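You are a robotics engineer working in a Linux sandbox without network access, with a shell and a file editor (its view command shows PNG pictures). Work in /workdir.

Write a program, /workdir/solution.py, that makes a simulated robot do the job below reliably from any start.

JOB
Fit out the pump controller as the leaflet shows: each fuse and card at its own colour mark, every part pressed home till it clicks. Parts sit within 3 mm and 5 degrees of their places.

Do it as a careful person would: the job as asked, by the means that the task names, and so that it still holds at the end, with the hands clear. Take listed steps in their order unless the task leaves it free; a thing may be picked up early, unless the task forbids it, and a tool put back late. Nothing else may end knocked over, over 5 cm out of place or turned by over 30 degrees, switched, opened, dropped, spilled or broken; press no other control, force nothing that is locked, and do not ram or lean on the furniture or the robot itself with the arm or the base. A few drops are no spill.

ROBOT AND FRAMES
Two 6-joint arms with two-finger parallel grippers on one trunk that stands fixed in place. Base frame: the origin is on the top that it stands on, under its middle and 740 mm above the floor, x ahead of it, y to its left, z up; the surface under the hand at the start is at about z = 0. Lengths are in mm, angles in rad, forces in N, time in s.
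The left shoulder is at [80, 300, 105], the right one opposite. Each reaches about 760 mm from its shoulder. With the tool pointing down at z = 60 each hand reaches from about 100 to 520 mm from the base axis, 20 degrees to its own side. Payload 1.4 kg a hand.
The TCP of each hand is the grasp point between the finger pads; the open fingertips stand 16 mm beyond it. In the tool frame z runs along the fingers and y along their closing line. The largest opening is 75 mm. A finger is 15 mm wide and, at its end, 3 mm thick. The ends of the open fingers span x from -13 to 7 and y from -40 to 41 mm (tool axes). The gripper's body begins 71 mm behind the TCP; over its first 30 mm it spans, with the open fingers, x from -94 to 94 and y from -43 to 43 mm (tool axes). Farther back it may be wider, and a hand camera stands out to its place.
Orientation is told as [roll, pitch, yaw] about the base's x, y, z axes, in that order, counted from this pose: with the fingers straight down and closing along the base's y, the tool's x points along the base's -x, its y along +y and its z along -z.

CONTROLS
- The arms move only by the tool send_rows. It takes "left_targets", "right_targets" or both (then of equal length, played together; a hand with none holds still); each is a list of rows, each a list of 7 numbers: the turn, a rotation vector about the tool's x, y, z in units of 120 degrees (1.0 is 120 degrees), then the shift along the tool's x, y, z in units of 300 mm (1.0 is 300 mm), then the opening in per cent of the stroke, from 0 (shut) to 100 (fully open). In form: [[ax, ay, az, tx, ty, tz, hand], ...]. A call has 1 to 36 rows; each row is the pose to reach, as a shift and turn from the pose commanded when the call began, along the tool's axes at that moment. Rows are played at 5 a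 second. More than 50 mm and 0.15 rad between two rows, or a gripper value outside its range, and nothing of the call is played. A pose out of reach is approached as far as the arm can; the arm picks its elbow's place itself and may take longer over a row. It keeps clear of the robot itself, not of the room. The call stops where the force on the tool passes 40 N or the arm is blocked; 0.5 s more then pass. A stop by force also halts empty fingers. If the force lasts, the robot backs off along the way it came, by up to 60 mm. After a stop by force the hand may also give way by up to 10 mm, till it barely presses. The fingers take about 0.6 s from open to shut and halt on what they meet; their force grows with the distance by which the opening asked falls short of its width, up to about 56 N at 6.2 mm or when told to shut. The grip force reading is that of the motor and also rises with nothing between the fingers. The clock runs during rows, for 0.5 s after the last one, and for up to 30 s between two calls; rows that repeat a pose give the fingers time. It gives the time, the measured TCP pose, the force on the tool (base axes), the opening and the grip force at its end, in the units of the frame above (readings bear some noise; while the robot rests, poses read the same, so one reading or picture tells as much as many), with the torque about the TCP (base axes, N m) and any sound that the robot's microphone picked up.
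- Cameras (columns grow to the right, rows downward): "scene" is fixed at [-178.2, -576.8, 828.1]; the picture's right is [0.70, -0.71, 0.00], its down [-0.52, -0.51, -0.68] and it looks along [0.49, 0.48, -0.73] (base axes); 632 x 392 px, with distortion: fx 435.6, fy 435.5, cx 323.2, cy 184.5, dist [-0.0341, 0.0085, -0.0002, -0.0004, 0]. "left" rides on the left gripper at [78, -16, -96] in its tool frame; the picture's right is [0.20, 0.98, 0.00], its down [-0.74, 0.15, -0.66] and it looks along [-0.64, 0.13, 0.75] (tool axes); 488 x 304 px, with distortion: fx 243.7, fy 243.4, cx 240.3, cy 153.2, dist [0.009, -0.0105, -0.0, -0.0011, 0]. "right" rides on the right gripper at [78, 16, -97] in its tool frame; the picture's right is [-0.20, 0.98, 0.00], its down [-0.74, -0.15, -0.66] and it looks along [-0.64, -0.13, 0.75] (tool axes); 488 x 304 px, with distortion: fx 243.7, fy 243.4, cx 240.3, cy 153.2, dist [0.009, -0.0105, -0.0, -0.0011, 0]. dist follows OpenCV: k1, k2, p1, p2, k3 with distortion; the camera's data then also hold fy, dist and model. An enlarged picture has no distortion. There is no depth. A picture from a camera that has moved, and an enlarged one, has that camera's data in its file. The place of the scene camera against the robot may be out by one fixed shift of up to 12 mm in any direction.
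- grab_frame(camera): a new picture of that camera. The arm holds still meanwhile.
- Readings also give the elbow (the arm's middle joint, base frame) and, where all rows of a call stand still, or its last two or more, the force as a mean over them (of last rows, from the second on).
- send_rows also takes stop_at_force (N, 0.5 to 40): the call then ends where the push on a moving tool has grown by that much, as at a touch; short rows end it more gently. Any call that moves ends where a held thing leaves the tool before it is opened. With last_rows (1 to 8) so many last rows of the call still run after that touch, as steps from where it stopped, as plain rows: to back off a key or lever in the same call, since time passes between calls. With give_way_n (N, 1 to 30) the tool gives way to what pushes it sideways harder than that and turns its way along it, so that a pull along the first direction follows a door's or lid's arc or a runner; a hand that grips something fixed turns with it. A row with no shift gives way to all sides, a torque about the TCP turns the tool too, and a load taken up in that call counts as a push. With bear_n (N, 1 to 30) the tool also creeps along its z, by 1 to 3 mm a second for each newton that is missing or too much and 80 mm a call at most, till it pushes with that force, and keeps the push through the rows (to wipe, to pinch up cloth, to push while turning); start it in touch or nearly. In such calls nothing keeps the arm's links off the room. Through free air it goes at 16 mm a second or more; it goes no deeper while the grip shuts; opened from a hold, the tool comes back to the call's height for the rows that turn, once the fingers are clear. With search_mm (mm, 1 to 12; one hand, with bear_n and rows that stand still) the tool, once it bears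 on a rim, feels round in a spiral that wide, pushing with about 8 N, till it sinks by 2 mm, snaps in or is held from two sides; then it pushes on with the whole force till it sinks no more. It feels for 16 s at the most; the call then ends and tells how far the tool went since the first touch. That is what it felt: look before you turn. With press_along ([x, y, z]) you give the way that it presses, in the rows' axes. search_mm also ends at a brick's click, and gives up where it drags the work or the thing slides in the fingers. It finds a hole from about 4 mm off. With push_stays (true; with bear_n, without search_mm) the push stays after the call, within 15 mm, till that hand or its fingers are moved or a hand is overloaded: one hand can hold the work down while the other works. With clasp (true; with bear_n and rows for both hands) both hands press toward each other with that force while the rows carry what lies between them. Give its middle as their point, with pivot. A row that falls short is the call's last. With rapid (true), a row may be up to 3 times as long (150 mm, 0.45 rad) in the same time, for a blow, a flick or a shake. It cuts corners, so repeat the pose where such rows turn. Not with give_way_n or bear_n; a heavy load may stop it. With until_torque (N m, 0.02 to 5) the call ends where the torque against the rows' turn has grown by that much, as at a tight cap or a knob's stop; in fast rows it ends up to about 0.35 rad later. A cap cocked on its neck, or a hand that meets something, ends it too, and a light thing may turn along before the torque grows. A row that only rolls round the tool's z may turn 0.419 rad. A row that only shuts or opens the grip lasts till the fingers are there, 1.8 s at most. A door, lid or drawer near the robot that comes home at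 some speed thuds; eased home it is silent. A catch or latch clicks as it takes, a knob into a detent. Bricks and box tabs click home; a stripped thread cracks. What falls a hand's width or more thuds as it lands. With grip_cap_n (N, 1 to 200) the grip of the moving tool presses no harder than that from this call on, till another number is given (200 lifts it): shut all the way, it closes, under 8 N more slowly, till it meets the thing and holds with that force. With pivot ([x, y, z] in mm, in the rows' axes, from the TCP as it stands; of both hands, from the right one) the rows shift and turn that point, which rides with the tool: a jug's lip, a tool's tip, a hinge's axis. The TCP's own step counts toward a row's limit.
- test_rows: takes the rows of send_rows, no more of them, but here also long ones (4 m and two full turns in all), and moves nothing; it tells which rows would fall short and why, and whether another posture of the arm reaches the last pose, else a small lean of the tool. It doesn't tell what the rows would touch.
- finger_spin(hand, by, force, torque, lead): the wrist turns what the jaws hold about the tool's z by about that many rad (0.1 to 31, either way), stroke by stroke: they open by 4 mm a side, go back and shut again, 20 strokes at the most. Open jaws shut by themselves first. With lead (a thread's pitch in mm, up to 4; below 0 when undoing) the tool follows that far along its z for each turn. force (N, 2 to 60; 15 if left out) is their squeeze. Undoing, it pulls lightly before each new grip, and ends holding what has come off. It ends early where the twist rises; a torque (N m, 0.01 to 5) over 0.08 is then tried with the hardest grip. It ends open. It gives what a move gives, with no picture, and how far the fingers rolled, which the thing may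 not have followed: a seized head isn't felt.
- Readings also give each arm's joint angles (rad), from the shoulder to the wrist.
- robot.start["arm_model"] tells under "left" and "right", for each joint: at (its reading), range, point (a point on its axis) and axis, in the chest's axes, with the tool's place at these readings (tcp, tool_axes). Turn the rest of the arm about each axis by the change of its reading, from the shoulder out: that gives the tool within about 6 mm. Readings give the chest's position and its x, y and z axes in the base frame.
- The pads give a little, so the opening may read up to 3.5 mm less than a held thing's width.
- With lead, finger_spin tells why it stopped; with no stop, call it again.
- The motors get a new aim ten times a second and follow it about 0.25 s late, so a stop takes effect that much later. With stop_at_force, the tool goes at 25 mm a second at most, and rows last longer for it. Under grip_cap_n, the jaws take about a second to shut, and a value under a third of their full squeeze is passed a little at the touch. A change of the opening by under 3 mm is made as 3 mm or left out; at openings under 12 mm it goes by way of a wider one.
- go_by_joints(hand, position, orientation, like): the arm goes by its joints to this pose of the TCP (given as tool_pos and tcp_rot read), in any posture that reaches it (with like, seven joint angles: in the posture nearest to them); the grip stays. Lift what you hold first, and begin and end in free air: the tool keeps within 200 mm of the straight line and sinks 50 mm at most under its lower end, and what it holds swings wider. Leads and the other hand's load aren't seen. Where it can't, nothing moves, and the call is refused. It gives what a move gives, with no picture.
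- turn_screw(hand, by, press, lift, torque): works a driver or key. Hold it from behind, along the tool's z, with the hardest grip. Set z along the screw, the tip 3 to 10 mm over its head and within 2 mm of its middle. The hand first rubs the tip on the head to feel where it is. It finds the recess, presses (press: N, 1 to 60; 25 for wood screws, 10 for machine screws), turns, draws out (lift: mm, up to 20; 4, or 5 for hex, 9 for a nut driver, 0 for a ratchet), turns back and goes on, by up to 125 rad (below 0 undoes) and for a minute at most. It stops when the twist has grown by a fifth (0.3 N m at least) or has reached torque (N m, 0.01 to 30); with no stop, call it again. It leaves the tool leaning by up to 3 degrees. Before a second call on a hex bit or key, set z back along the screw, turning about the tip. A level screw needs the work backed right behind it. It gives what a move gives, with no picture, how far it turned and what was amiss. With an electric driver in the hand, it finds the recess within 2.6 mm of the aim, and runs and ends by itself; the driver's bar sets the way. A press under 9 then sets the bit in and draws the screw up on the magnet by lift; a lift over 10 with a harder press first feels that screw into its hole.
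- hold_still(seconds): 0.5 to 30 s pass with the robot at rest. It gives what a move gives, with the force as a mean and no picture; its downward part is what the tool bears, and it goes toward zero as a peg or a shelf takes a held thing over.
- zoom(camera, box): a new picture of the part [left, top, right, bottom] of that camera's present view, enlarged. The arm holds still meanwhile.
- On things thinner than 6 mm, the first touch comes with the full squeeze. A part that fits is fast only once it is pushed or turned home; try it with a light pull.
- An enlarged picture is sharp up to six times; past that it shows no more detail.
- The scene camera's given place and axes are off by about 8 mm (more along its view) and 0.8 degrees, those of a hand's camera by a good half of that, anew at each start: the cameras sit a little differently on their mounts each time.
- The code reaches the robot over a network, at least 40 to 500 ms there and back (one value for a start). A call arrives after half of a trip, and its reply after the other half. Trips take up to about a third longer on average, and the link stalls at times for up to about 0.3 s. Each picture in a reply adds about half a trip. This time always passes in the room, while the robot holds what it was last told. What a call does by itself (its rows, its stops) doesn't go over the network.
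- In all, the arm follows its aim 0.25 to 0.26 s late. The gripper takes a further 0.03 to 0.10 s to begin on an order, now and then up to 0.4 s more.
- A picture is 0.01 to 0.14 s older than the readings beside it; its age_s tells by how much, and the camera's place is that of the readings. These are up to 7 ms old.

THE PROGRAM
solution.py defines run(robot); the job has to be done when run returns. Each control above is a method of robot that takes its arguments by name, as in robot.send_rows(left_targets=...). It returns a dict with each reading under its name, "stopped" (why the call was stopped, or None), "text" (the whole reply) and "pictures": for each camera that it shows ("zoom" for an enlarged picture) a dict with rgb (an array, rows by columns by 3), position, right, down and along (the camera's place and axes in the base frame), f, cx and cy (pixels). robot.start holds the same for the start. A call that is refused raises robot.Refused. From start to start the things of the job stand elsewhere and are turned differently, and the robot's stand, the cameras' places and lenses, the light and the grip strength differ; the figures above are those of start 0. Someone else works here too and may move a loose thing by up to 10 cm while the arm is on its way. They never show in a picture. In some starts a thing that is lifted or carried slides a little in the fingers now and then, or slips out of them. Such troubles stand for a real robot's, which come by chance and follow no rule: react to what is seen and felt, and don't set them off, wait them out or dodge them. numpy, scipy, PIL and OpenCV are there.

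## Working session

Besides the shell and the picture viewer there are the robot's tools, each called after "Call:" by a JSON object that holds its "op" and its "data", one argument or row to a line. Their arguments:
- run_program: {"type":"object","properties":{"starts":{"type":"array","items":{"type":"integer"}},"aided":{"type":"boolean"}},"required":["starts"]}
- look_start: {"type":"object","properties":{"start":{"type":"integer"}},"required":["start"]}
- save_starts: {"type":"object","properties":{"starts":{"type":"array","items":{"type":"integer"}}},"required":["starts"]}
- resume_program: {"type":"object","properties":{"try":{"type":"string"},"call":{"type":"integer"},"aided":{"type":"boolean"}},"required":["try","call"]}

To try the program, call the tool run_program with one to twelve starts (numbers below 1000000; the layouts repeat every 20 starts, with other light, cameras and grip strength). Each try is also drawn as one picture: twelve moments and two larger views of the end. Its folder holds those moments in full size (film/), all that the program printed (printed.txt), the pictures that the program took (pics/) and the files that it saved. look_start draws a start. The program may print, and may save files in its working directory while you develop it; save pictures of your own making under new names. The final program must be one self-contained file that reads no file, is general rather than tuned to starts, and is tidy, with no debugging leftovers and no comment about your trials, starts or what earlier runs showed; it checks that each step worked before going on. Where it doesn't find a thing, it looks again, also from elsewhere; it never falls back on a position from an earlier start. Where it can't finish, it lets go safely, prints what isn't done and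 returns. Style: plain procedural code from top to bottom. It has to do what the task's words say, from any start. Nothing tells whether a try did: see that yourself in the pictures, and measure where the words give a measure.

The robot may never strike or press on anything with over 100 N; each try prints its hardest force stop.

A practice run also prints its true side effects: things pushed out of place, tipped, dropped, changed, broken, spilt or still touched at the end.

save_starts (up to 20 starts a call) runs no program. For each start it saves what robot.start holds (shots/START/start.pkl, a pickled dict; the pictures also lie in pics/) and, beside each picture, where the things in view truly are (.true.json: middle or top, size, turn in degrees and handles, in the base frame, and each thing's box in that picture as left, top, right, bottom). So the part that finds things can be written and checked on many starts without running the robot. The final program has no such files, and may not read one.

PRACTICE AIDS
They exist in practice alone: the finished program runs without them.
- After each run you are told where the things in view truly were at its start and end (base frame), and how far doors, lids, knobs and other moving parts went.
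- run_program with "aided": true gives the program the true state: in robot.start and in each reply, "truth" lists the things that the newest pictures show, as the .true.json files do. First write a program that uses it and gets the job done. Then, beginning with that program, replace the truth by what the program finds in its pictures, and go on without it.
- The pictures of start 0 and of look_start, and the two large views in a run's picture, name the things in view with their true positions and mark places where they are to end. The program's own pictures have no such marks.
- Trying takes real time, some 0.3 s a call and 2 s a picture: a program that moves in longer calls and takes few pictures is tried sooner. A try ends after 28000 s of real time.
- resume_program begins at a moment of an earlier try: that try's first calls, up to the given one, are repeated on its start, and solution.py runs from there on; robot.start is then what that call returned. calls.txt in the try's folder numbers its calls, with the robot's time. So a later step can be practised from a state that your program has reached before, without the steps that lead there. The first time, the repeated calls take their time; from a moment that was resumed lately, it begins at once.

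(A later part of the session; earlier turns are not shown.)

```bash
cd /workdir && ls && wc -l src/*.py dev/*.py
```

```text
build.py
dev
pics
runs
shots
solution.py
src
start0
v
    57 src/a_geom.py
    87 src/b_kit.py
   264 src/c_vision.py
    63 src/d_parts.py
   188 src/e_find.py
   146 src/f_arm.py
   173 src/g_space.py
    88 src/h_move.py
   289 src/i_look.py
    79 src/j_grasp.py
   114 dev/base.py
    32 dev/bundle.py
    50 dev/bundle2.py
    13 dev/fake.py
    55 dev/fingfit.py
    18 dev/fitparts.py
    58 dev/hooks.py
    36 dev/kin1.py
    14 dev/kitfit.py
    26 dev/kitfit2.py
    18 dev/kitfit3.py
    28 dev/kitfit4.py
    34 dev/lib.py
    15 dev/loc0.py
    22 dev/loc1.py
    78 dev/model0.py
    15 dev/ortho.py
    38 dev/parts0.py
    60 dev/pv.py
    15 dev/t.py
    21 dev/tone0.py
    18 dev/vis.py
    27 dev/x1.py
    97 dev/x2.py
   120 dev/x3.py
  2456 total
```

```bash
cd /workdir && cat src/a_geom.py src/b_kit.py src/c_vision.py
```

```text
import functools
import itertools

import cv2
import numpy as np
from scipy.spatial.transform import Rotation

EX, EY, EZ = np.eye(3)
DOWN = np.diag([-1.0, 1.0, -1.0])
DEG = np.pi / 180


# ---------------------------------------------------------------- rigid motions

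def turn(vector):
    return cv2.Rodrigues(np.asarray(vector, float))[0]


def turn_vector(matrix):
    return Rotation.from_matrix(matrix[..., :3, :3]).as_rotvec()


def pose(rotation=np.eye(3), place=(0, 0, 0)):
    T = np.eye(4)
    T[:3, :3] = rotation
    T[:3, 3] = place
    return T


def shift(x, y=None, z=None):
    return pose(place=x if y is None else (x, y, z))


def inverse(T):
    out = np.zeros_like(T)
    out[..., :3, :3] = np.swapaxes(T[..., :3, :3], -1, -2)
    out[..., :3, 3] = -(out[..., :3, :3] @ T[..., :3, 3:])[..., 0]
    out[..., 3, 3] = 1
    return out


def apply(T, points):
    return points @ np.swapaxes(T[..., :3, :3], -1, -2) + (T[:3, 3] if T.ndim == 2 else T[..., None, :3, 3])


def about(point, vector):
    R = turn(vector)
    return pose(R, point - R @ point)


def unit(v):
    return v / (np.linalg.norm(v, axis=-1, keepdims=True) + 1e-12)


def gap(A, B, point=np.zeros(3)):
    """Distance (mm) at a body point and angle (degrees) between two poses."""
    return np.linalg.norm(apply(A, point) - apply(B, point)), np.linalg.norm(turn_vector(inverse(A) @ B)) / DEG
# ---------------------------------------------------------------- the kit, as boxes
# The kit's frame has its origin on the bench under the backplane's middle; x points away from the robot.

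COLOURS = {
    "table": (.58, .58, .58), "mat": (.41, .50, .57), "pcb": (.17, .27, .40), "pink": (.78, .58, .62),
    "black": (.19, .20, .21), "hole": (.08, .08, .08), "grey": (.48, .49, .51), "steel": (.62, .62, .62),
    "white": (.80, .80, .78), "green": (.26, .55, .26), "red": (.75, .18, .16), "yellow": (.78, .62, .15),
    "blue": (.16, .33, .66), "card": (.15, .38, .22), "gold": (.65, .50, .20), "purple": (.42, .14, .38),
    "orange": (.80, .42, .15), "maroon": (.32, .22, .23), "brass": (.50, .38, .12), "pit": (.12, .22, .12),
    "metal": (.62, .62, .62), "print": (.22, .23, .24), "hidden": (.15, .15, .15)}
ALBEDO = np.array(list(COLOURS.values()), np.float32)
TABLE, MAT, HIDDEN = 0, 1, len(COLOURS) - 1
FICKLE = np.isin(list(COLOURS), ("metal", "gold", "print"))
BENCH = (-300, -660), (240, 600)
MAT_TOP, BOARD_TOP = 8.0, 21.3


def block(colour, x, y, long_x, long_y, bottom, top):
    return [(colour, (x - long_x / 2, y - long_y / 2, bottom), (x + long_x / 2, y + long_y / 2, top))]


def paint(colour, x, y, long_x, long_y, z):
    return block(colour, x, y, long_x, long_y, z, z + 0.03)


def frame(colour, x, y, long_x, long_y, wall, bottom, top, corner=0):
    rows = []
    for side in (-1, 1):
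        rows += block(colour, x + side * (long_x - wall) / 2, y, wall, long_y - 2 * corner, bottom, top)
        rows += block(colour, x, y + side * (long_y - wall) / 2, long_x - 2 * corner, wall, bottom, top)
    return rows


HOLES = {
    "card": [(0, 8.5, 2.25, 30.65), (0, -17, 2.25, 13.65)],
    "converter": [(x, 11, 1.65, 1.65) for x in (-5, 5)] + [(x, -11, 1.65, 1.65) for x in (-8, 0, 8)],
    "relay": [(8.4, 0, 1.5, 7), (0, 8.4, 7, 1.5), (0, -8.4, 7, 1.5), (-7, 0, 7, 1.5)],
    "fuse": [(0, y, 1.5, 5.8) for y in (-4.6, 4.6)],
    "processor": [(x, (8.5 - i) * 2.54, 1.43, 1.43) for x, n in ((14, 16), (-14, 18)) for i in range(n)],
    "wireless": [((i - 4.5) * 2.54, y, 1.43, 1.43) for y, n in ((9.5, 10), (-9.5, 8)) for i in range(n)],
    "cooler": [(0, y, 3.65, 3.65) for y in (-15.5, 15.5)]}
FUSE_COLOURS, CARD_COLOURS = ("red", "yellow", "blue", "green"), ("red", "white", "yellow")
CHANNELS = [-14 - 36 * i for i in range(4)]
# Sockets and holders: kind, middle of the top face, size.
SOCKETS = ([("wireless", (-50, 32, 30), (30, 25)), ("converter", (54, 30, 30), (25, 32)),
            ("processor", (-50, 98, 30), (33, 52))]
           + [("fuse", (2, y, 30), (11, 24)) for y in CHANNELS]
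           + [("plug", (-50, y, 31.1), (10.9, 23.1)) for y in CHANNELS]
           + [("relay", (54, y, 34.1), (29.3, 29.3)) for y in CHANNELS]
           + [("card", (x, 98, 31.1), (9, 59.7)) for x in (66, 35, 4)])
HOLDERS = ([("converter", (116.5, 321.9, 17), (28.1, 35.1)), ("processor", (52.6, 321.9, 17), (36.1, 55.1)),
            ("cooler", (-9.3, 321.9, 15), (25.1, 41.1)), ("wireless", (-73.2, 321.9, 17), (33.1, 28.1))]
           + [("card", (x, 221.9, 17.9), (12.2, 63.2)) for x in (66.7, 0.8, -65.1)]
           + [(kind, (x, y, top), size) for y in (-191.8, -247.8, -303.8, -357.8) for kind, x, top, size in
              (("relay", 64.7, 20.9, (32.2, 32.2)), ("fuse", -5.2, 16.9, (14.1, 27.1)), ("plug", -67.1, 17.9, (13.8, 26.1)))])
PRINTED_FRAMES = [(116.3, 321.8, 37.2, 49.2), (52.5, 321.8, 45.1, 69.4), (-9.4, 321.8, 35.3, 53.2), (-73.2, 321.8, 45.3, 41.2),
                  (0.6, 221.9, 161, 81.4), (64.5, -274.9, 47.2, 207.2), (-5.3, -274.9, 31.3, 207.2), (-68.2, -274.9, 33.2, 207.2)]


def socket_rows(kind, place, size, bottom, colour, hole_colour):
    x, y, top = place
    if kind == "plug":
        return frame(colour, x, y, *size, (size[0] - 7.03) / 2, bottom, top)
    rows = block(colour, x, y, *size, bottom, top)
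    for dx, dy, long_x, long_y in HOLES[kind]:
        rows += paint(hole_colour, x + dx, y + dy, long_x, long_y, top)
    return rows


def kit_rows():
    rows = block("black", 44.4, 0, 327.6, 768, 0, 7.9) + paint("mat", 44.4, 0, 327.6, 768, 7.94)
    rows += frame("yellow", 44.4, 0, 321.2, 761, 1.8, MAT_TOP, MAT_TOP + 0.03, 5)
    for printed in PRINTED_FRAMES:
        rows += frame("white", *printed, 1.3, MAT_TOP, MAT_TOP + 0.03, 3)
    for a, b in itertools.product((-1, 1), repeat=2):
        rows += block("white", a * 96 - 0.2, b * 147.9, 4.6, 21, MAT_TOP, 12.4)
        rows += block("white", a * 87.85 - 0.2, b * 156.1, 21, 4.6, MAT_TOP, 12.4)
    for holder in HOLDERS:
        rows += socket_rows(*holder, MAT_TOP, "pink", "maroon")
    rows += block("steel", -0.2, 0, 185.1, 305.3, MAT_TOP, 13.4) + block("pcb", -0.1, 0, 169.9, 290, 19.7, BOARD_TOP)
    for socket in SOCKETS:
        rows += socket_rows(*socket, BOARD_TOP, {"relay": "grey", "plug": "green"}.get(socket[0], "black"), "hole")
    for colour, y in zip(FUSE_COLOURS, CHANNELS):
        rows += paint(colour, -7.05, y, 4.2, 22.2, BOARD_TOP) + paint("black", -27.7, y, 4.5, 7.5, BOARD_TOP)
    for colour, x in zip(CARD_COLOURS, (66, 35, 4)):
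        rows += paint(colour, x, 134.5, 9.3, 7.25, BOARD_TOP)
    return rows + paint("black", -11.7, 34, 7.1, 14.4, BOARD_TOP) + block("hidden", 4, 34, 8, 19, BOARD_TOP, 33)
# ---------------------------------------------------------------- drawing the models into a view

CORNERS = np.array(list(itertools.product((0, 1), repeat=3)))
EDGES = np.array([(a, b) for a in range(8) for b in range(a) if np.abs(CORNERS[a] - CORNERS[b]).sum() == 1])


def solid(rows):
    lo = np.array([row[1] for row in rows], float)
    hi = np.array([row[2] for row in rows], float)
    corners = lo[:, None] + CORNERS * (hi - lo)[:, None]
    hard = (hi - lo).min(1) > 0.2
    ends = corners[:, EDGES].reshape(-1, 2, 3)
    owner = np.repeat(np.arange(len(rows)), 12)
    thin = (hi - lo).argmin(1)[owner]
    keep = hard[owner] | (np.tile(CORNERS[EDGES].min(1), (len(rows), 1))[np.arange(len(owner)), thin] == 1)
    return dict(lo=lo, hi=hi, corners=corners, hard=hard, ends=ends[keep], owner=owner[keep],
                colour=np.array([list(COLOURS).index(row[0]) for row in rows]),
                middle=(lo.min(0) + hi.max(0)) / 2, size=hi.max(0) - lo.min(0))


def project(view, points):
    """Pixels of points that are given in the camera's frame."""
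    return points[..., :2] * (view["f"] / np.maximum(points[..., 2:], 1.0)) + view["c"]


def cast(view, scene, pixels):
    """What each pixel's ray meets first. A scene is a list of (model, pose in the camera's frame)."""
    n = len(pixels)
    rays = np.c_[(pixels - view["c"]) / view["f"], np.ones(n)]
    hit = dict(depth=np.full(n, 1e5), thing=np.full(n, -1), box=np.zeros(n, int), colour=np.full(n, TABLE),
               normal=np.zeros((n, 3)), face=np.zeros(n, int))
    if n == 0:
        return hit
    first, last = pixels.min(0), pixels.max(0)
    for index, (model, T) in enumerate(scene):
        corners = apply(T, model["corners"])
        flat = project(view, corners)
        low, high = flat.min(1), flat.max(1)
        behind = corners[..., 2].min(1) < 1
        low[behind], high[behind] = -1e5, 1e5
        boxes = np.flatnonzero((corners[..., 2].max(1) > 1) & (low <= last).all(1) & (high >= first).all(1))
        if len(boxes) == 0:
            continue
        u, v = pixels[:, :1], pixels[:, 1:]
        ray, box = np.nonzero((u >= low[boxes, 0]) & (u <= high[boxes, 0]) & (v >= low[boxes, 1]) & (v <= high[boxes, 1]))
        box = boxes[box]
        origin = -T[:3, :3].T @ T[:3, 3]
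        slope = (1 / (rays @ T[:3, :3] + 1e-12))[ray]
        a, b = (model["lo"] - origin)[box] * slope, (model["hi"] - origin)[box] * slope
        enter, leave = np.minimum(a, b), np.maximum(a, b)
        depth = np.maximum(np.maximum(enter[:, 0], enter[:, 1]), enter[:, 2])
        out = np.minimum(np.minimum(leave[:, 0], leave[:, 1]), leave[:, 2])
        good = np.flatnonzero((depth < out) & (depth > 0) & (depth < hit["depth"][ray]))
        good = good[np.argsort(-depth[good])]
        r, axis = ray[good], enter[good].argmax(1)
        sign = -np.sign(slope[good, axis])
        hit["depth"][r], hit["thing"][r], hit["box"][r] = depth[good], index, box[good]
        hit["colour"][r], hit["face"][r] = model["colour"][box[good]], 2 * axis + (sign > 0)
        hit["normal"][r] = T[:3, :3].T[axis] * sign[:, None]
    return hit


def shaded(view, hit):
    """The colour that a ray's surface is expected to have."""
    up = np.where(hit["thing"] < 0, 1.0, hit["normal"] @ view["up"])
    return ALBEDO[hit["colour"]] * (0.62 + 0.38 * np.maximum(up, -0.3))[:, None]


def outline(view, scene, index, spacing):
    """Points on the visible edges of one thing, with the colours that are expected on either side."""
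    model, T = scene[index]
    ends = apply(T, model["ends"])
    a, b = ends[:, 0], ends[:, 1]
    height, width = view["rgb"].shape[:2]
    t0, t1 = np.zeros(len(a)), np.ones(len(a))
    for side in ((view["f"], 0, view["c"][0] - 3), (-view["f"], 0, width - 4 - view["c"][0]),
                 (0, view["f"], view["c"][1] - 3), (0, -view["f"], height - 4 - view["c"][1])):
        da, db = a @ side, b @ side
        cut = da / (da - db + 1e-9)
        t0 = np.where(da < 0, np.maximum(t0, np.where(db < 0, 2, cut)), t0)
        t1 = np.where(db < 0, np.minimum(t1, cut), t1)
    a, b = a + (b - a) * t0[:, None], a + (b - a) * t1[:, None]
    run = project(view, b) - project(view, a)
    length = np.where(t1 > t0, np.linalg.norm(run, axis=1), 0)
    count = np.where(length > 3, np.maximum(length // spacing, 1), 0).astype(int)
    edge = np.repeat(np.arange(len(a)), count)
    part = (np.arange(len(edge)) - (np.cumsum(count) - count)[edge] + 0.5) / count[edge]
    part = part * a[edge, 2] / (part * a[edge, 2] + (1 - part) * b[edge, 2])
    points = a[edge] + (b - a)[edge] * part[:, None]
    pixels, across = project(view, points), unit(run)[edge][:, ::-1] * (1, -1)
    hit = cast(view, scene, np.r_[pixels - across * 1.2, pixels + across * 1.2])
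    n = len(edge)
    own = ((hit["thing"] == index) & (hit["box"] == np.tile(model["owner"][edge], 2))).reshape(2, n)
    offset = (hit["depth"].reshape(2, n) - points[:, 2]) / (points[:, 2] / view["f"])
    colour, normal = hit["colour"].reshape(2, n), hit["normal"].reshape(2, n, 3)
    crease = (normal[0] * normal[1]).sum(1) < 0.9
    keep = (own & (np.abs(offset) < 6)).any(0) & (offset > -6).all(0) & ((colour[0] != colour[1]) | crease)
    keep &= (colour != HIDDEN).all(0)
    expected = np.diff(shaded(view, hit).reshape(2, n, 3), axis=0)[0] * ~FICKLE[colour].any(0)[:, None]
    return dict(points=apply(inverse(T), points[keep]), pixels=pixels[keep], across=across[keep], change=expected[keep])


def sample(image, pixels):
    flat = pixels.reshape(len(pixels), -1, 2).astype(np.float32)
    return cv2.remap(image, flat, None, cv2.INTER_LINEAR, borderMode=cv2.BORDER_REPLICATE).reshape(*pixels.shape[:-1], -1)


def match_edges(view, line, reach):
    """For each outline point: how far across it the picture shows the edge, and how clearly."""
    steps = np.arange(-reach - 2, reach + 3)
    along = line["across"][:, ::-1] * (1, -1)
    grid = (line["pixels"][:, None, None] + steps[:, None, None] * line["across"][:, None, None]
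            + np.array([-1.5, 0, 1.5])[:, None] * along[:, None, None])
    profile = sample(view["image"], grid).mean(2)
    change = (profile[:, 2:] - profile[:, :-2]) / (profile[:, 2:] + profile[:, :-2] + 0.5).mean(2, keepdims=True) ** 0.5
    size = np.linalg.norm(change, axis=2)
    expected = line["change"]
    sure = np.clip(np.linalg.norm(expected, axis=1) / 0.3 - 0.4, 0, 1)[:, None]
    agree = (unit(change) * unit(expected)[:, None]).sum(2)
    peak = (size[:, 1:-1] >= size[:, :-2]) & (size[:, 1:-1] > size[:, 2:])
    clear = (size / (size + 0.06) * (1 - sure * np.clip(0.8 - agree, 0, 1)))[:, 1:-1] * peak
    best = (clear * np.exp(-0.5 * (steps[2:-2] / (0.5 + reach)) ** 2)).argmax(1)
    rows = np.arange(len(best))
    left, mid, right = size[rows, best], size[rows, best + 1], size[rows, best + 2]
    fine = np.clip(0.5 * (right - left) / np.maximum(2 * mid - left - right, 1e-6), -0.5, 0.5)
    return steps[2:-2][best] + fine, clear[rows, best]


def edge_rows(view, T, line, pivot):
    """How the outline's points move across it as the thing turns about a pivot and shifts, in its own axes."""
    points = apply(T, line["points"])
    pull = np.c_[line["across"], -(line["across"] * points[:, :2]).sum(1) / points[:, 2]] * (view["f"] / points[:, 2:])
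    pull = pull @ T[:3, :3]
    return np.c_[np.cross(line["points"] - pivot, pull), pull]


def nudge(T, step, pivot):
    return T @ shift(step[3:]) @ about(pivot, step[:3])


def departure(anchor, T, pivot):
    moved = inverse(anchor) @ T
    return np.r_[turn_vector(moved), apply(moved, pivot) - pivot]


def robust_step(rows, offsets, weights, reach, prior, drift):
    """The step that best explains the matched edges, weighed against a prior information matrix."""
    step = np.zeros(6)
    for scale in (reach, reach / 2 + 0.2, reach / 3 + 0.3, reach / 4 + 0.3):
        w = weights / (1 + ((offsets - rows @ step) / scale) ** 2) ** 2
        info = rows.T @ (rows * w[:, None]) / (0.5 + reach / 4) ** 2
        step = np.linalg.solve(info + prior, rows.T @ (w * offsets) / (0.5 + reach / 4) ** 2 - prior @ drift)
    return step, info


def fit_edges(shots, model, T, prior, reaches, pivot, anchor=None, spacing=7):
    """Refine a thing's pose. A shot is (view, camera pose, the other things in the camera's frame)."""
    anchor = T if anchor is None else anchor
    support, info, count = 0.0, np.zeros((6, 6)), 0
    for reach in reaches:
        rows, offsets, weights = [], [], []
        for view, camera, others in shots:
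            local = inverse(camera) @ T
            line = outline(view, [(model, local)] + others, 0, spacing)
            if len(line["pixels"]):
                offset, clear = match_edges(view, line, reach)
                rows.append(edge_rows(view, local, line, pivot))
                offsets.append(offset)
                weights.append(clear ** 2)
        if not rows:
            return dict(T=T, support=0.0, info=np.zeros((6, 6)), count=0)
        rows, offsets, weights = np.concatenate(rows), np.concatenate(offsets), np.concatenate(weights)
        step, info = robust_step(rows, offsets, weights, reach, prior, departure(anchor, T, pivot))
        T = nudge(T, step, pivot)
        support, count = np.mean(np.sqrt(weights) * np.exp(-0.5 * ((offsets - rows @ step) / 1.2) ** 2)), len(offsets)
    return dict(T=T, support=support, info=info, count=count)


def pixel_grid(view, step):
    height, width = view["rgb"].shape[:2]
    rows, columns = np.mgrid[step / 2:height:step, step / 2:width:step]
    return np.c_[columns.ravel(), rows.ravel()]


def tones(colours):
    """Two measures of hue and one of brightness, each in units of its usual scatter."""
    return np.log(colours + 0.04) @ np.array([[7, 0, -7], [-3.5, 7, -3.5], [0.7, 0.7, 0.7]], np.float32).T


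def best_turn(view, scene, spread):
    """The turn of the camera, by up to spread degrees, that lays the scene's colours best on the picture."""
    pixels = pixel_grid(view, 13)
    hit = cast(view, scene, pixels)
    keep = hit["colour"] != HIDDEN
    rays, expected = np.c_[(pixels - view["c"]) / view["f"], np.ones(len(pixels))][keep], tones(shaded(view, hit))[keep]
    image = tones(cv2.GaussianBlur(view["image"], (0, 0), 2.0))
    size, best = np.array(image.shape[1::-1]), np.zeros(3)
    for span, count in ((spread, int(spread / 1.5) * 2 + 1), (1.0, 5)):
        turns = best + DEG * np.array(list(itertools.product(np.linspace(-span, span, count), repeat=3)))
        flat = project(view, rays @ Rotation.from_rotvec(turns).as_matrix().transpose(0, 2, 1) * 100)
        inside = ((flat > 0) & (flat < size - 1)).all(2)
        miss = sample(image, flat) - expected
        miss -= np.median(miss[:, ::3], axis=1)[:, None]
        fit = np.exp(-0.5 * (miss ** 2).sum(2))
        best = turns[((fit * inside).sum(1) / (inside.sum(1) + 1)).argmax()]
    return pose(turn(-best))


# ---------------------------------------------------------------- colours

def tone_model(colour):
    """Middle and inverse scatter of a colour's tones under shade and sheen."""
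    shade, scatter = (0.92, 0.22) if colour <= MAT else (0.68, 0.42)
    middle = tones(ALBEDO[colour] * shade)
    light = tones(ALBEDO[colour] * shade * np.exp(scatter)) - middle
    sheen = middle * (1, 1, 0) * (0.1 if colour <= MAT else 0.17)
    noise = np.array([0.3, 0.16, 0.1]) * (1 if colour <= MAT else 1.1 + 0.12 / ALBEDO[colour].mean())
    return middle, np.linalg.cholesky(np.linalg.inv(np.outer(light, light) + np.outer(sheen, sheen) + np.diag(noise ** 2)))


TONE_MIDDLE, TONE_SCALE = (np.array(column, np.float32) for column in zip(*map(tone_model, range(len(COLOURS)))))
TONE_HEIGHT = np.linalg.det(TONE_SCALE) / 15


def likelihood(tone, colour):
    miss = tone - TONE_MIDDLE[colour]
    miss = miss @ TONE_SCALE[colour] if np.ndim(colour) == 0 else np.einsum("...i,...ij->...j", miss, TONE_SCALE[colour])
    return TONE_HEIGHT[colour] * (1 + np.einsum("...i,...i->...", miss, miss) / 5) ** -4 + np.float32(2e-4)


def odds(tone, known, colour):
    """How much better pixels fit a colour than what is known to be there; mirroring or printed faces may look like anything."""
    return np.clip(np.log(likelihood(tone, colour) / known), np.where(FICKLE[colour], -0.3, -3), 3)


def placed(things, camera):
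    to_camera = inverse(camera)
    return [(model, to_camera @ T) for model, T in things]


def background(view, things):
    """On the halved picture: how well each pixel fits the known things, and where a part could show."""
    height, width = (np.array(view["rgb"].shape[:2]) // 2)
    rows, columns = np.mgrid[:height, :width]
    pixels, camera = np.c_[columns.ravel(), rows.ravel()] * 2 + 0.5, view["camera"]
    scene = placed(things, camera)
    hits = [cast(view, scene, chunk) for chunk in np.array_split(pixels, 6)]
    colour = np.concatenate([hit["colour"] for hit in hits]).reshape(height, width)
    rays = np.c_[(pixels - view["c"]) / view["f"], np.ones(len(pixels))] @ camera[:3, :3].T
    foot = (camera[:3, 3] - rays * camera[2, 3] / np.minimum(rays[:, 2:], -1e-3)).reshape(height, width, 3)
    bench = (foot[..., :2] > BENCH[0]).all(2) & (foot[..., :2] < BENCH[1]).all(2)
    small = cv2.resize(view["image"][:height * 2, :width * 2], (width, height), interpolation=cv2.INTER_AREA)
    plain = (colour <= MAT) & bench
    if plain.sum() > 200:
        gain = np.float32(np.median(ALBEDO[colour[plain]].sum(1) / (small[plain].sum(1) + 0.01)) * 0.95)
        view["image"], small = view["image"] * gain, small * gain
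    tone = tones(small)
    known = np.full((height, width), 2e-4, np.float32)
    for index in np.unique(colour[colour != HIDDEN]):
        near = cv2.dilate(np.uint8(colour == index), np.ones((3, 3))) > 0
        known[near] = np.maximum(known[near], likelihood(tone[near], index))
    known += 0.02 * likelihood(tone, list(COLOURS).index("grey"))
    free = cv2.erode(np.uint8(bench & (colour != HIDDEN)), np.ones((3, 3)))
    view.update(tone=tone, known=known, open=free.astype(np.float32), colour=colour)
```

```bash
cd /workdir && cat src/d_parts.py src/e_find.py
```

```text
# ---------------------------------------------------------------- the parts, as boxes
# A part's frame has its origin where it meets the top of its socket, and the kit's axes once it is fitted.

CHIP = 0, -1.6, 22, 38


def pins(kind, colour, length, top=0):
    return [block(colour, x, y, long_x - 0.65, long_y - 0.65, -length, top)[0] for x, y, long_x, long_y in HOLES[kind]]


def part_rows(kind, own):
    if kind == "fuse":
        return block(own, 0, 0, 4.3, 18.2, 0, 9.4) + block(own, 0, 0, 5.05, 19, 9.4, 11.9) + pins(kind, "metal", 7.1)
    if kind == "plug":
        rows = block("green", 0, 0, 6.35, 18.8, -7.9, 0) + block("green", -1.9, 0, 13.9, 20.3, 0, 12.5) + block("green", -1.2, 0, 12.5, 20.3, 12.5, 15)
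        for y in np.arange(-1.5, 2) * 5.08:
            rows += paint("pit", -1.1, y, 3.2, 3.2, 15) + block("pit", -8.86, y, 0.03, 3.4, 4.8, 8.2)
        return rows
    if kind == "relay":
        return (block("grey", 0, 0, 25.5, 25.5, 0, 3) + block("black", 0, 0, 25.3, 25.3, 3, 25.9) + pins(kind, "metal", 10.9)
                + paint("print", 0.5, 0, 19, 19, 25.9) + paint("orange", -11, 0, 1.9, 16.8, 25.9))
    if kind == "card":
        return block("card", 0, 0, 1.6, 64, 0, 26.9) + block(own, 0, 0, 10.9, 63.6, 26.9, 35.8) + pins(kind, "gold", 7.8)
    if kind == "converter":
        return (block("metal", 0, 0, 24.8, 31.8, 0.4, 12) + block("white", 0, 0, 22.9, 29.9, 12, 12.9)
                + paint("blue", 0, 12.9, 21, 2.8, 12.9) + pins(kind, "gold", 7, 0.4))
    if kind == "wireless":
        return block("purple", 0, 0, 34, 25, 2, 3.7) + block("metal", -3.05, 0, 19.8, 14.8, 3.7, 8.9) + pins(kind, "gold", 7, 4.7)
    if kind == "processor":
        rows = block("card", 0, 0, 34, 55.8, 2, 3.7) + block("black", *CHIP, 3.7, 10.9) + block("metal", 0, 24.2, 7.2, 7.7, 3.7, 6.2)
        for _, y, long_x, long_y in HOLES["cooler"]:
            rows += paint("hole", 0, CHIP[1] + y, long_x, long_y, 10.9)
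        return rows + paint("metal", *CHIP[:2], 17.2, 17.2, 10.9) + pins(kind, "gold", 7, 4.7)
    fins = [block("brass", 0, y, 21.9, 1.55, 2.85, 14.8)[0] for y in np.linspace(-18.25, 18.25, 9)]
    return block("brass", 0, 0, 21.9, 38, 0, 2.85) + fins + pins(kind, "black", 6)


def skin(model, step):
    """Points all over a model's boxes."""
    points = []
    for low, high in zip(model["lo"][model["hard"]], model["hi"][model["hard"]]):
        ticks = [np.linspace(a, b, int(np.ceil((b - a) / step)) + 1) if b - a > 1.3 else [(a + b) / 2] for a, b in zip(low, high)]
        grid = np.stack(np.meshgrid(*ticks), -1).reshape(-1, 3)
        points.append(grid[(np.minimum(grid - low, high - grid) < 0.7).any(1)])
    return np.concatenate(points)


def part_model(name):
    """Twins are the turns that leave a part as it is; mistakes are those that a picture may confuse with it."""
    kind = name.split()[-1]
    model = solid(part_rows(kind, name.split()[0]))
    middle, half = model["middle"], pose(turn(np.pi * EZ))
    mistakes = {"relay": [pose(turn(k * np.pi / 2 * EZ)) for k in (1, 2, 3)], "fuse": [about(middle, np.pi * EY)],
                "cooler": [about(middle, np.pi * EY)], "plug": [about(middle, np.pi * axis) for axis in (EX, EZ)]}
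    return dict(model, kind=kind, skin=skin(model, 5), twins=[np.eye(4), half][:1 + (kind in ("fuse", "cooler"))],
                mistakes=mistakes.get(kind, [about(middle, np.pi * EZ)]))


ORDER = (["wireless", "converter", "processor", "cooler"] + [colour + " fuse" for colour in FUSE_COLOURS]
         + ["plug"] * 4 + ["relay"] * 4 + [colour + " card" for colour in CARD_COLOURS])
MODELS = {name: part_model(name) for name in ORDER}
KIT = solid(kit_rows())
GROUND = {key: KIT[key][KIT["hard"]] for key in ("lo", "hi")}
# ---------------------------------------------------------------- finding a part's pose in a picture

CELLS, MARGIN, SPINS = 24, 7, 24
TEMPLATES = {}


def sphere(count):
    z = (np.arange(count) + 0.5) * 2 / count - 1
    angle = np.arange(count) * np.pi * (3 - 5 ** 0.5)
    return np.c_[np.sqrt(1 - z * z) * np.cos(angle), np.sqrt(1 - z * z) * np.sin(angle), z]


def facing(direction):
    """Axes whose z runs along a direction."""
    x = unit(np.cross(EY if abs(direction[1]) < 0.9 else EX, direction))
    return np.array([x, np.cross(direction, x), direction]).T


def pooled(image, factor):
    return cv2.resize(image, None, fx=1 / factor, fy=1 / factor, interpolation=cv2.INTER_AREA).reshape(
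        image.shape[0] // factor, image.shape[1] // factor, -1)


def templates(name):
    """A part's colours and edge directions on a coarse grid, as seen from all round."""
    model = MODELS[name]
    colours = list(dict.fromkeys(model["colour"]))
    kind = name.split()[-1]
    if kind not in TEMPLATES:
        cell, fine = np.linalg.norm(model["size"]) / (CELLS - 1), CELLS * 2
        view = dict(f=600 / cell, c=np.full(2, (fine - 1) / 2), rgb=np.zeros((fine, fine)), up=-EZ)
        pixels, turns, maps = pixel_grid(view, 1) - 0.5, [facing(d).T for d in sphere(220)], []
        for R in turns:
            scene = [(model, pose(R, 300 * EZ - R @ model["middle"]))]
            seen = cast(view, scene, pixels)["colour"].reshape(fine, fine, 1)
            line = outline(dict(view, f=view["f"] * 4, c=view["c"] * 4 + 1.5, rgb=np.zeros((fine * 4, fine * 4))), scene, 0, 3)
            edges = np.zeros((CELLS, CELLS, 4), np.float32)
            u, v = (line["pixels"] // 8).astype(int).T
            way = np.round(np.arctan2(line["across"][:, 1], line["across"][:, 0]) / (np.pi / 4)).astype(int) % 4
            np.add.at(edges, (v, u, way), 0.4)
            maps.append(np.dstack([pooled((seen == colours).astype(np.float32), 2), np.minimum(edges, 1)]).ravel())
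        TEMPLATES[kind] = cell, np.array(turns), np.array(maps, np.float16)
    return colours, *TEMPLATES[kind]


def evidence(view, colours):
    """For each pixel of the halved picture: how much better these colours fit than what is known to be there."""
    return np.stack([odds(view["tone"], view["known"], colour) * view["open"] for colour in colours], -1).astype(np.float32)


def rough_poses(view, name, place, count):
    """The poses near a place at which a part's templates fit best; half of them lie flat on a face."""
    colours, cell, turns, maps = templates(name)
    model, camera = MODELS[name], view["camera"]
    centre = apply(inverse(camera), place)
    distance, side = np.linalg.norm(centre), CELLS + 2 * MARGIN
    K = np.array([[view["f"], 0, view["c"][0]], [0, view["f"], view["c"][1]], [0, 0, 1]])
    step = cell / 3 / distance
    patch = np.array([[step, 0, -step * (side * 3 - 1) / 2], [0, step, -step * (side * 3 - 1) / 2], [0, 0, 1]])
    blur = max(0.3, 0.4 * step * view["f"])
    image = cv2.GaussianBlur(np.sqrt(view["image"] + 0.02), (0, 0), blur)
    votes = [cv2.GaussianBlur(layer, (0, 0), blur / 2) for layer in cv2.split(evidence(view, colours))]
    halve = np.array([[0.5, 0, -0.25], [0, 0.5, -0.25], [0, 0, 1]])
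    maps, scores, shifts, frames = maps.astype(np.float32), [], [], []
    for spin in np.arange(SPINS) * 2 * np.pi / SPINS:
        axes = facing(centre / distance) @ turn(spin * EZ)

        def warped(layer, to_layer, border):
            return cv2.warpPerspective(layer, to_layer @ axes @ patch, (side * 3, side * 3),
                                       flags=cv2.WARP_INVERSE_MAP | cv2.INTER_LINEAR, borderMode=border)

        small = warped(image, K, cv2.BORDER_REPLICATE)
        gx, gy = cv2.Sobel(small, -1, 1, 0) / 8, cv2.Sobel(small, -1, 0, 1) / 8
        along, skew, total = (gx * gx - gy * gy).sum(2), (2 * gx * gy).sum(2), (gx * gx + gy * gy).sum(2)
        edges = np.maximum(np.dstack([along, skew, -along, -skew]), 0) / (total + 0.02 ** 2)[..., None]
        edges = 2.5 * (pooled(cv2.dilate(edges, np.ones((3, 3))), 3) - 0.25)
        edges *= pooled(warped(view["open"], halve @ K, cv2.BORDER_CONSTANT), 3)
        features = np.dstack([pooled(warped(layer, halve @ K, cv2.BORDER_CONSTANT), 3) for layer in votes] + [edges])
        windows = np.lib.stride_tricks.sliding_window_view(features, (CELLS, CELLS, features.shape[2]))
        score = maps @ windows.reshape((2 * MARGIN + 1) ** 2, -1).T
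        scores.append(score.max(1))
        shifts.append(score.argmax(1))
        frames.append(camera[:3, :3] @ axes)
    scores, shifts = np.ravel(scores), np.ravel(shifts)
    rotations = (np.array(frames)[:, None] @ turns).reshape(-1, 3, 3)
    flat = np.abs(rotations[:, 2]).max(1) > np.cos(13 * DEG)
    chosen, found = [], []
    for n in range(count):
        free = np.ones(len(scores), bool) if n % 2 else flat.copy()
        for R in chosen:
            for twin in model["twins"]:
                free &= np.einsum("nij,ij->n", rotations, R @ twin[:3, :3]) < 1 + 2 * np.cos(25 * DEG)
        best = np.where(free, scores, -1e9).argmax()
        row, column = divmod(shifts[best], 2 * MARGIN + 1)
        ray = frames[best // len(turns)] @ ((column - MARGIN) * cell, (row - MARGIN) * cell, distance)
        chosen.append(rotations[best])
        found.append((scores[best] * cell ** 2, pose(rotations[best], camera[:3, 3] + ray - rotations[best] @ model["middle"])))
    return found


def information(angle, distance):
    return np.diag([1 / (angle * DEG) ** 2] * 3 + [1 / distance ** 2] * 3)


def shots_of(views, model, T):
    """The views as shots for fitting a part, each with the known boxes that lie near the part in the picture."""
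    shots = []
    for view in views:
        centre = apply(inverse(view["camera"]) @ T, model["middle"])
        others = []
        for other, local in placed(view["things"], view["camera"]):
            middles = apply(local, (other["lo"] + other["hi"]) / 2)
            off = np.linalg.norm(np.cross(middles, unit(centre)), axis=1) - np.linalg.norm(other["hi"] - other["lo"], axis=1) / 2
            keep = off < np.linalg.norm(model["size"]) / 2 + 15
            if keep.any():
                others.append(({key: other[key][keep] for key in ("lo", "hi", "corners", "colour")}, local))
        shots.append((view, view["camera"], others))
    return shots


def appraise(shots, model, T):
    """How well a pose explains the pictures: in all, and on average over its faces and its edges."""
    score, faces, edges = 0.0, [np.zeros(1)], [np.zeros(1)]
    for view, camera, others in shots:
        local = inverse(camera) @ T
        scene = [(model, local)] + others
        flat = project(view, apply(local, model["corners"].reshape(-1, 3))) / 2
        low, high = np.maximum(flat.min(0), 0).astype(int), np.minimum(flat.max(0) + 1, view["known"].shape[::-1]).astype(int)
        if (high <= low).any():
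            continue
        stride = int(np.sqrt(np.prod(high - low) / 1500)) + 1
        rows, columns = (grid.ravel() for grid in np.mgrid[low[1]:high[1]:stride, low[0]:high[0]:stride])
        hit = cast(view, scene, np.c_[columns, rows] * 2 + 0.5)
        own = (hit["thing"] == 0) & (view["open"][rows, columns] > 0)
        rows, columns = rows[own], columns[own]
        faces.append(odds(view["tone"][rows, columns], view["known"][rows, columns], hit["colour"][own]))
        scale = view["f"] / np.linalg.norm(apply(local, model["middle"]))
        line = outline(view, scene, 0, 2 + scale / 2)
        score += faces[-1].sum() * (2 * stride) ** 2
        if len(line["pixels"]):
            offset, clear = match_edges(view, line, 2 + int(scale / 3))
            edges.append(clear * np.exp(-0.5 * (offset / (0.8 + 0.15 * scale)) ** 2))
            score += (edges[-1] - 0.2).sum() * (2 + scale / 2) * (6 + 6 * scale)
    return dict(score=score, colour=np.concatenate(faces).mean(), support=np.concatenate(edges).mean())


def ground(points):
    """The height of the kit's top under points."""
    tops = GROUND
    inside = ((points[:, None, :2] > tops["lo"][:, :2]) & (points[:, None, :2] < tops["hi"][:, :2])).all(2)
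    return (inside * tops["hi"][:, 2]).max(1)


def lowered(model, T, eye):
    """The pose slid along the line of sight till the part rests on the kit."""
    way = unit(apply(T, model["middle"]) - eye)
    for _ in range(2):
        points = apply(T, model["skin"])
        T = shift(way * np.clip(np.sort(points[:, 2] - ground(points))[2], -12, 40) / max(-way[2], 0.3)) @ T
    return T


def refine(views, model, T, rough):
    """A lying part's pose fitted to the edges in the views, with its score."""
    eye = views[0]["camera"][:3, 3]
    if rough:
        T = lowered(model, T, eye)
    shots = shots_of(views, model, T)
    scale = views[0]["f"] / np.linalg.norm(apply(T, model["middle"]) - eye)
    for reaches in ((2.0, 1.5, 1.0), (0.8, 0.5, 0.3))[0 if rough else 1:]:
        prior = information(8, 4)
        prior[3:, 3:] += np.outer(T[2, :3], T[2, :3]) / 2.0 ** 2
        T = fit_edges(shots, model, T, prior, [int(2 + scale * reach) for reach in reaches], model["middle"], spacing=3 + scale)["T"]
    points = apply(T, model["skin"])
    return dict(appraise(shots, model, T), T=T, clearance=np.sort(points[:, 2] - ground(points))[2])


def identify(views, name, place, count=6):
    """The best fitting poses of a part near a place, the best first."""
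    model = MODELS[name]
    fits = [refine(views, model, T, True) for _, T in rough_poses(views[0], name, place, count)]
    for kind, top, _ in HOLDERS:
        if kind == model["kind"] and np.linalg.norm((place - top)[:2]) < 25:
            fits.append(refine(views, model, shift(top), False))
    best = max(fits, key=lambda fit: fit["score"])
    fits += [refine(views, model, best["T"] @ twist, False) for twist in model["mistakes"]]
    best = max(fits, key=lambda fit: fit["score"])
    return sorted(fits + [refine(views, model, best["T"], False)], key=lambda fit: -fit["score"])
```

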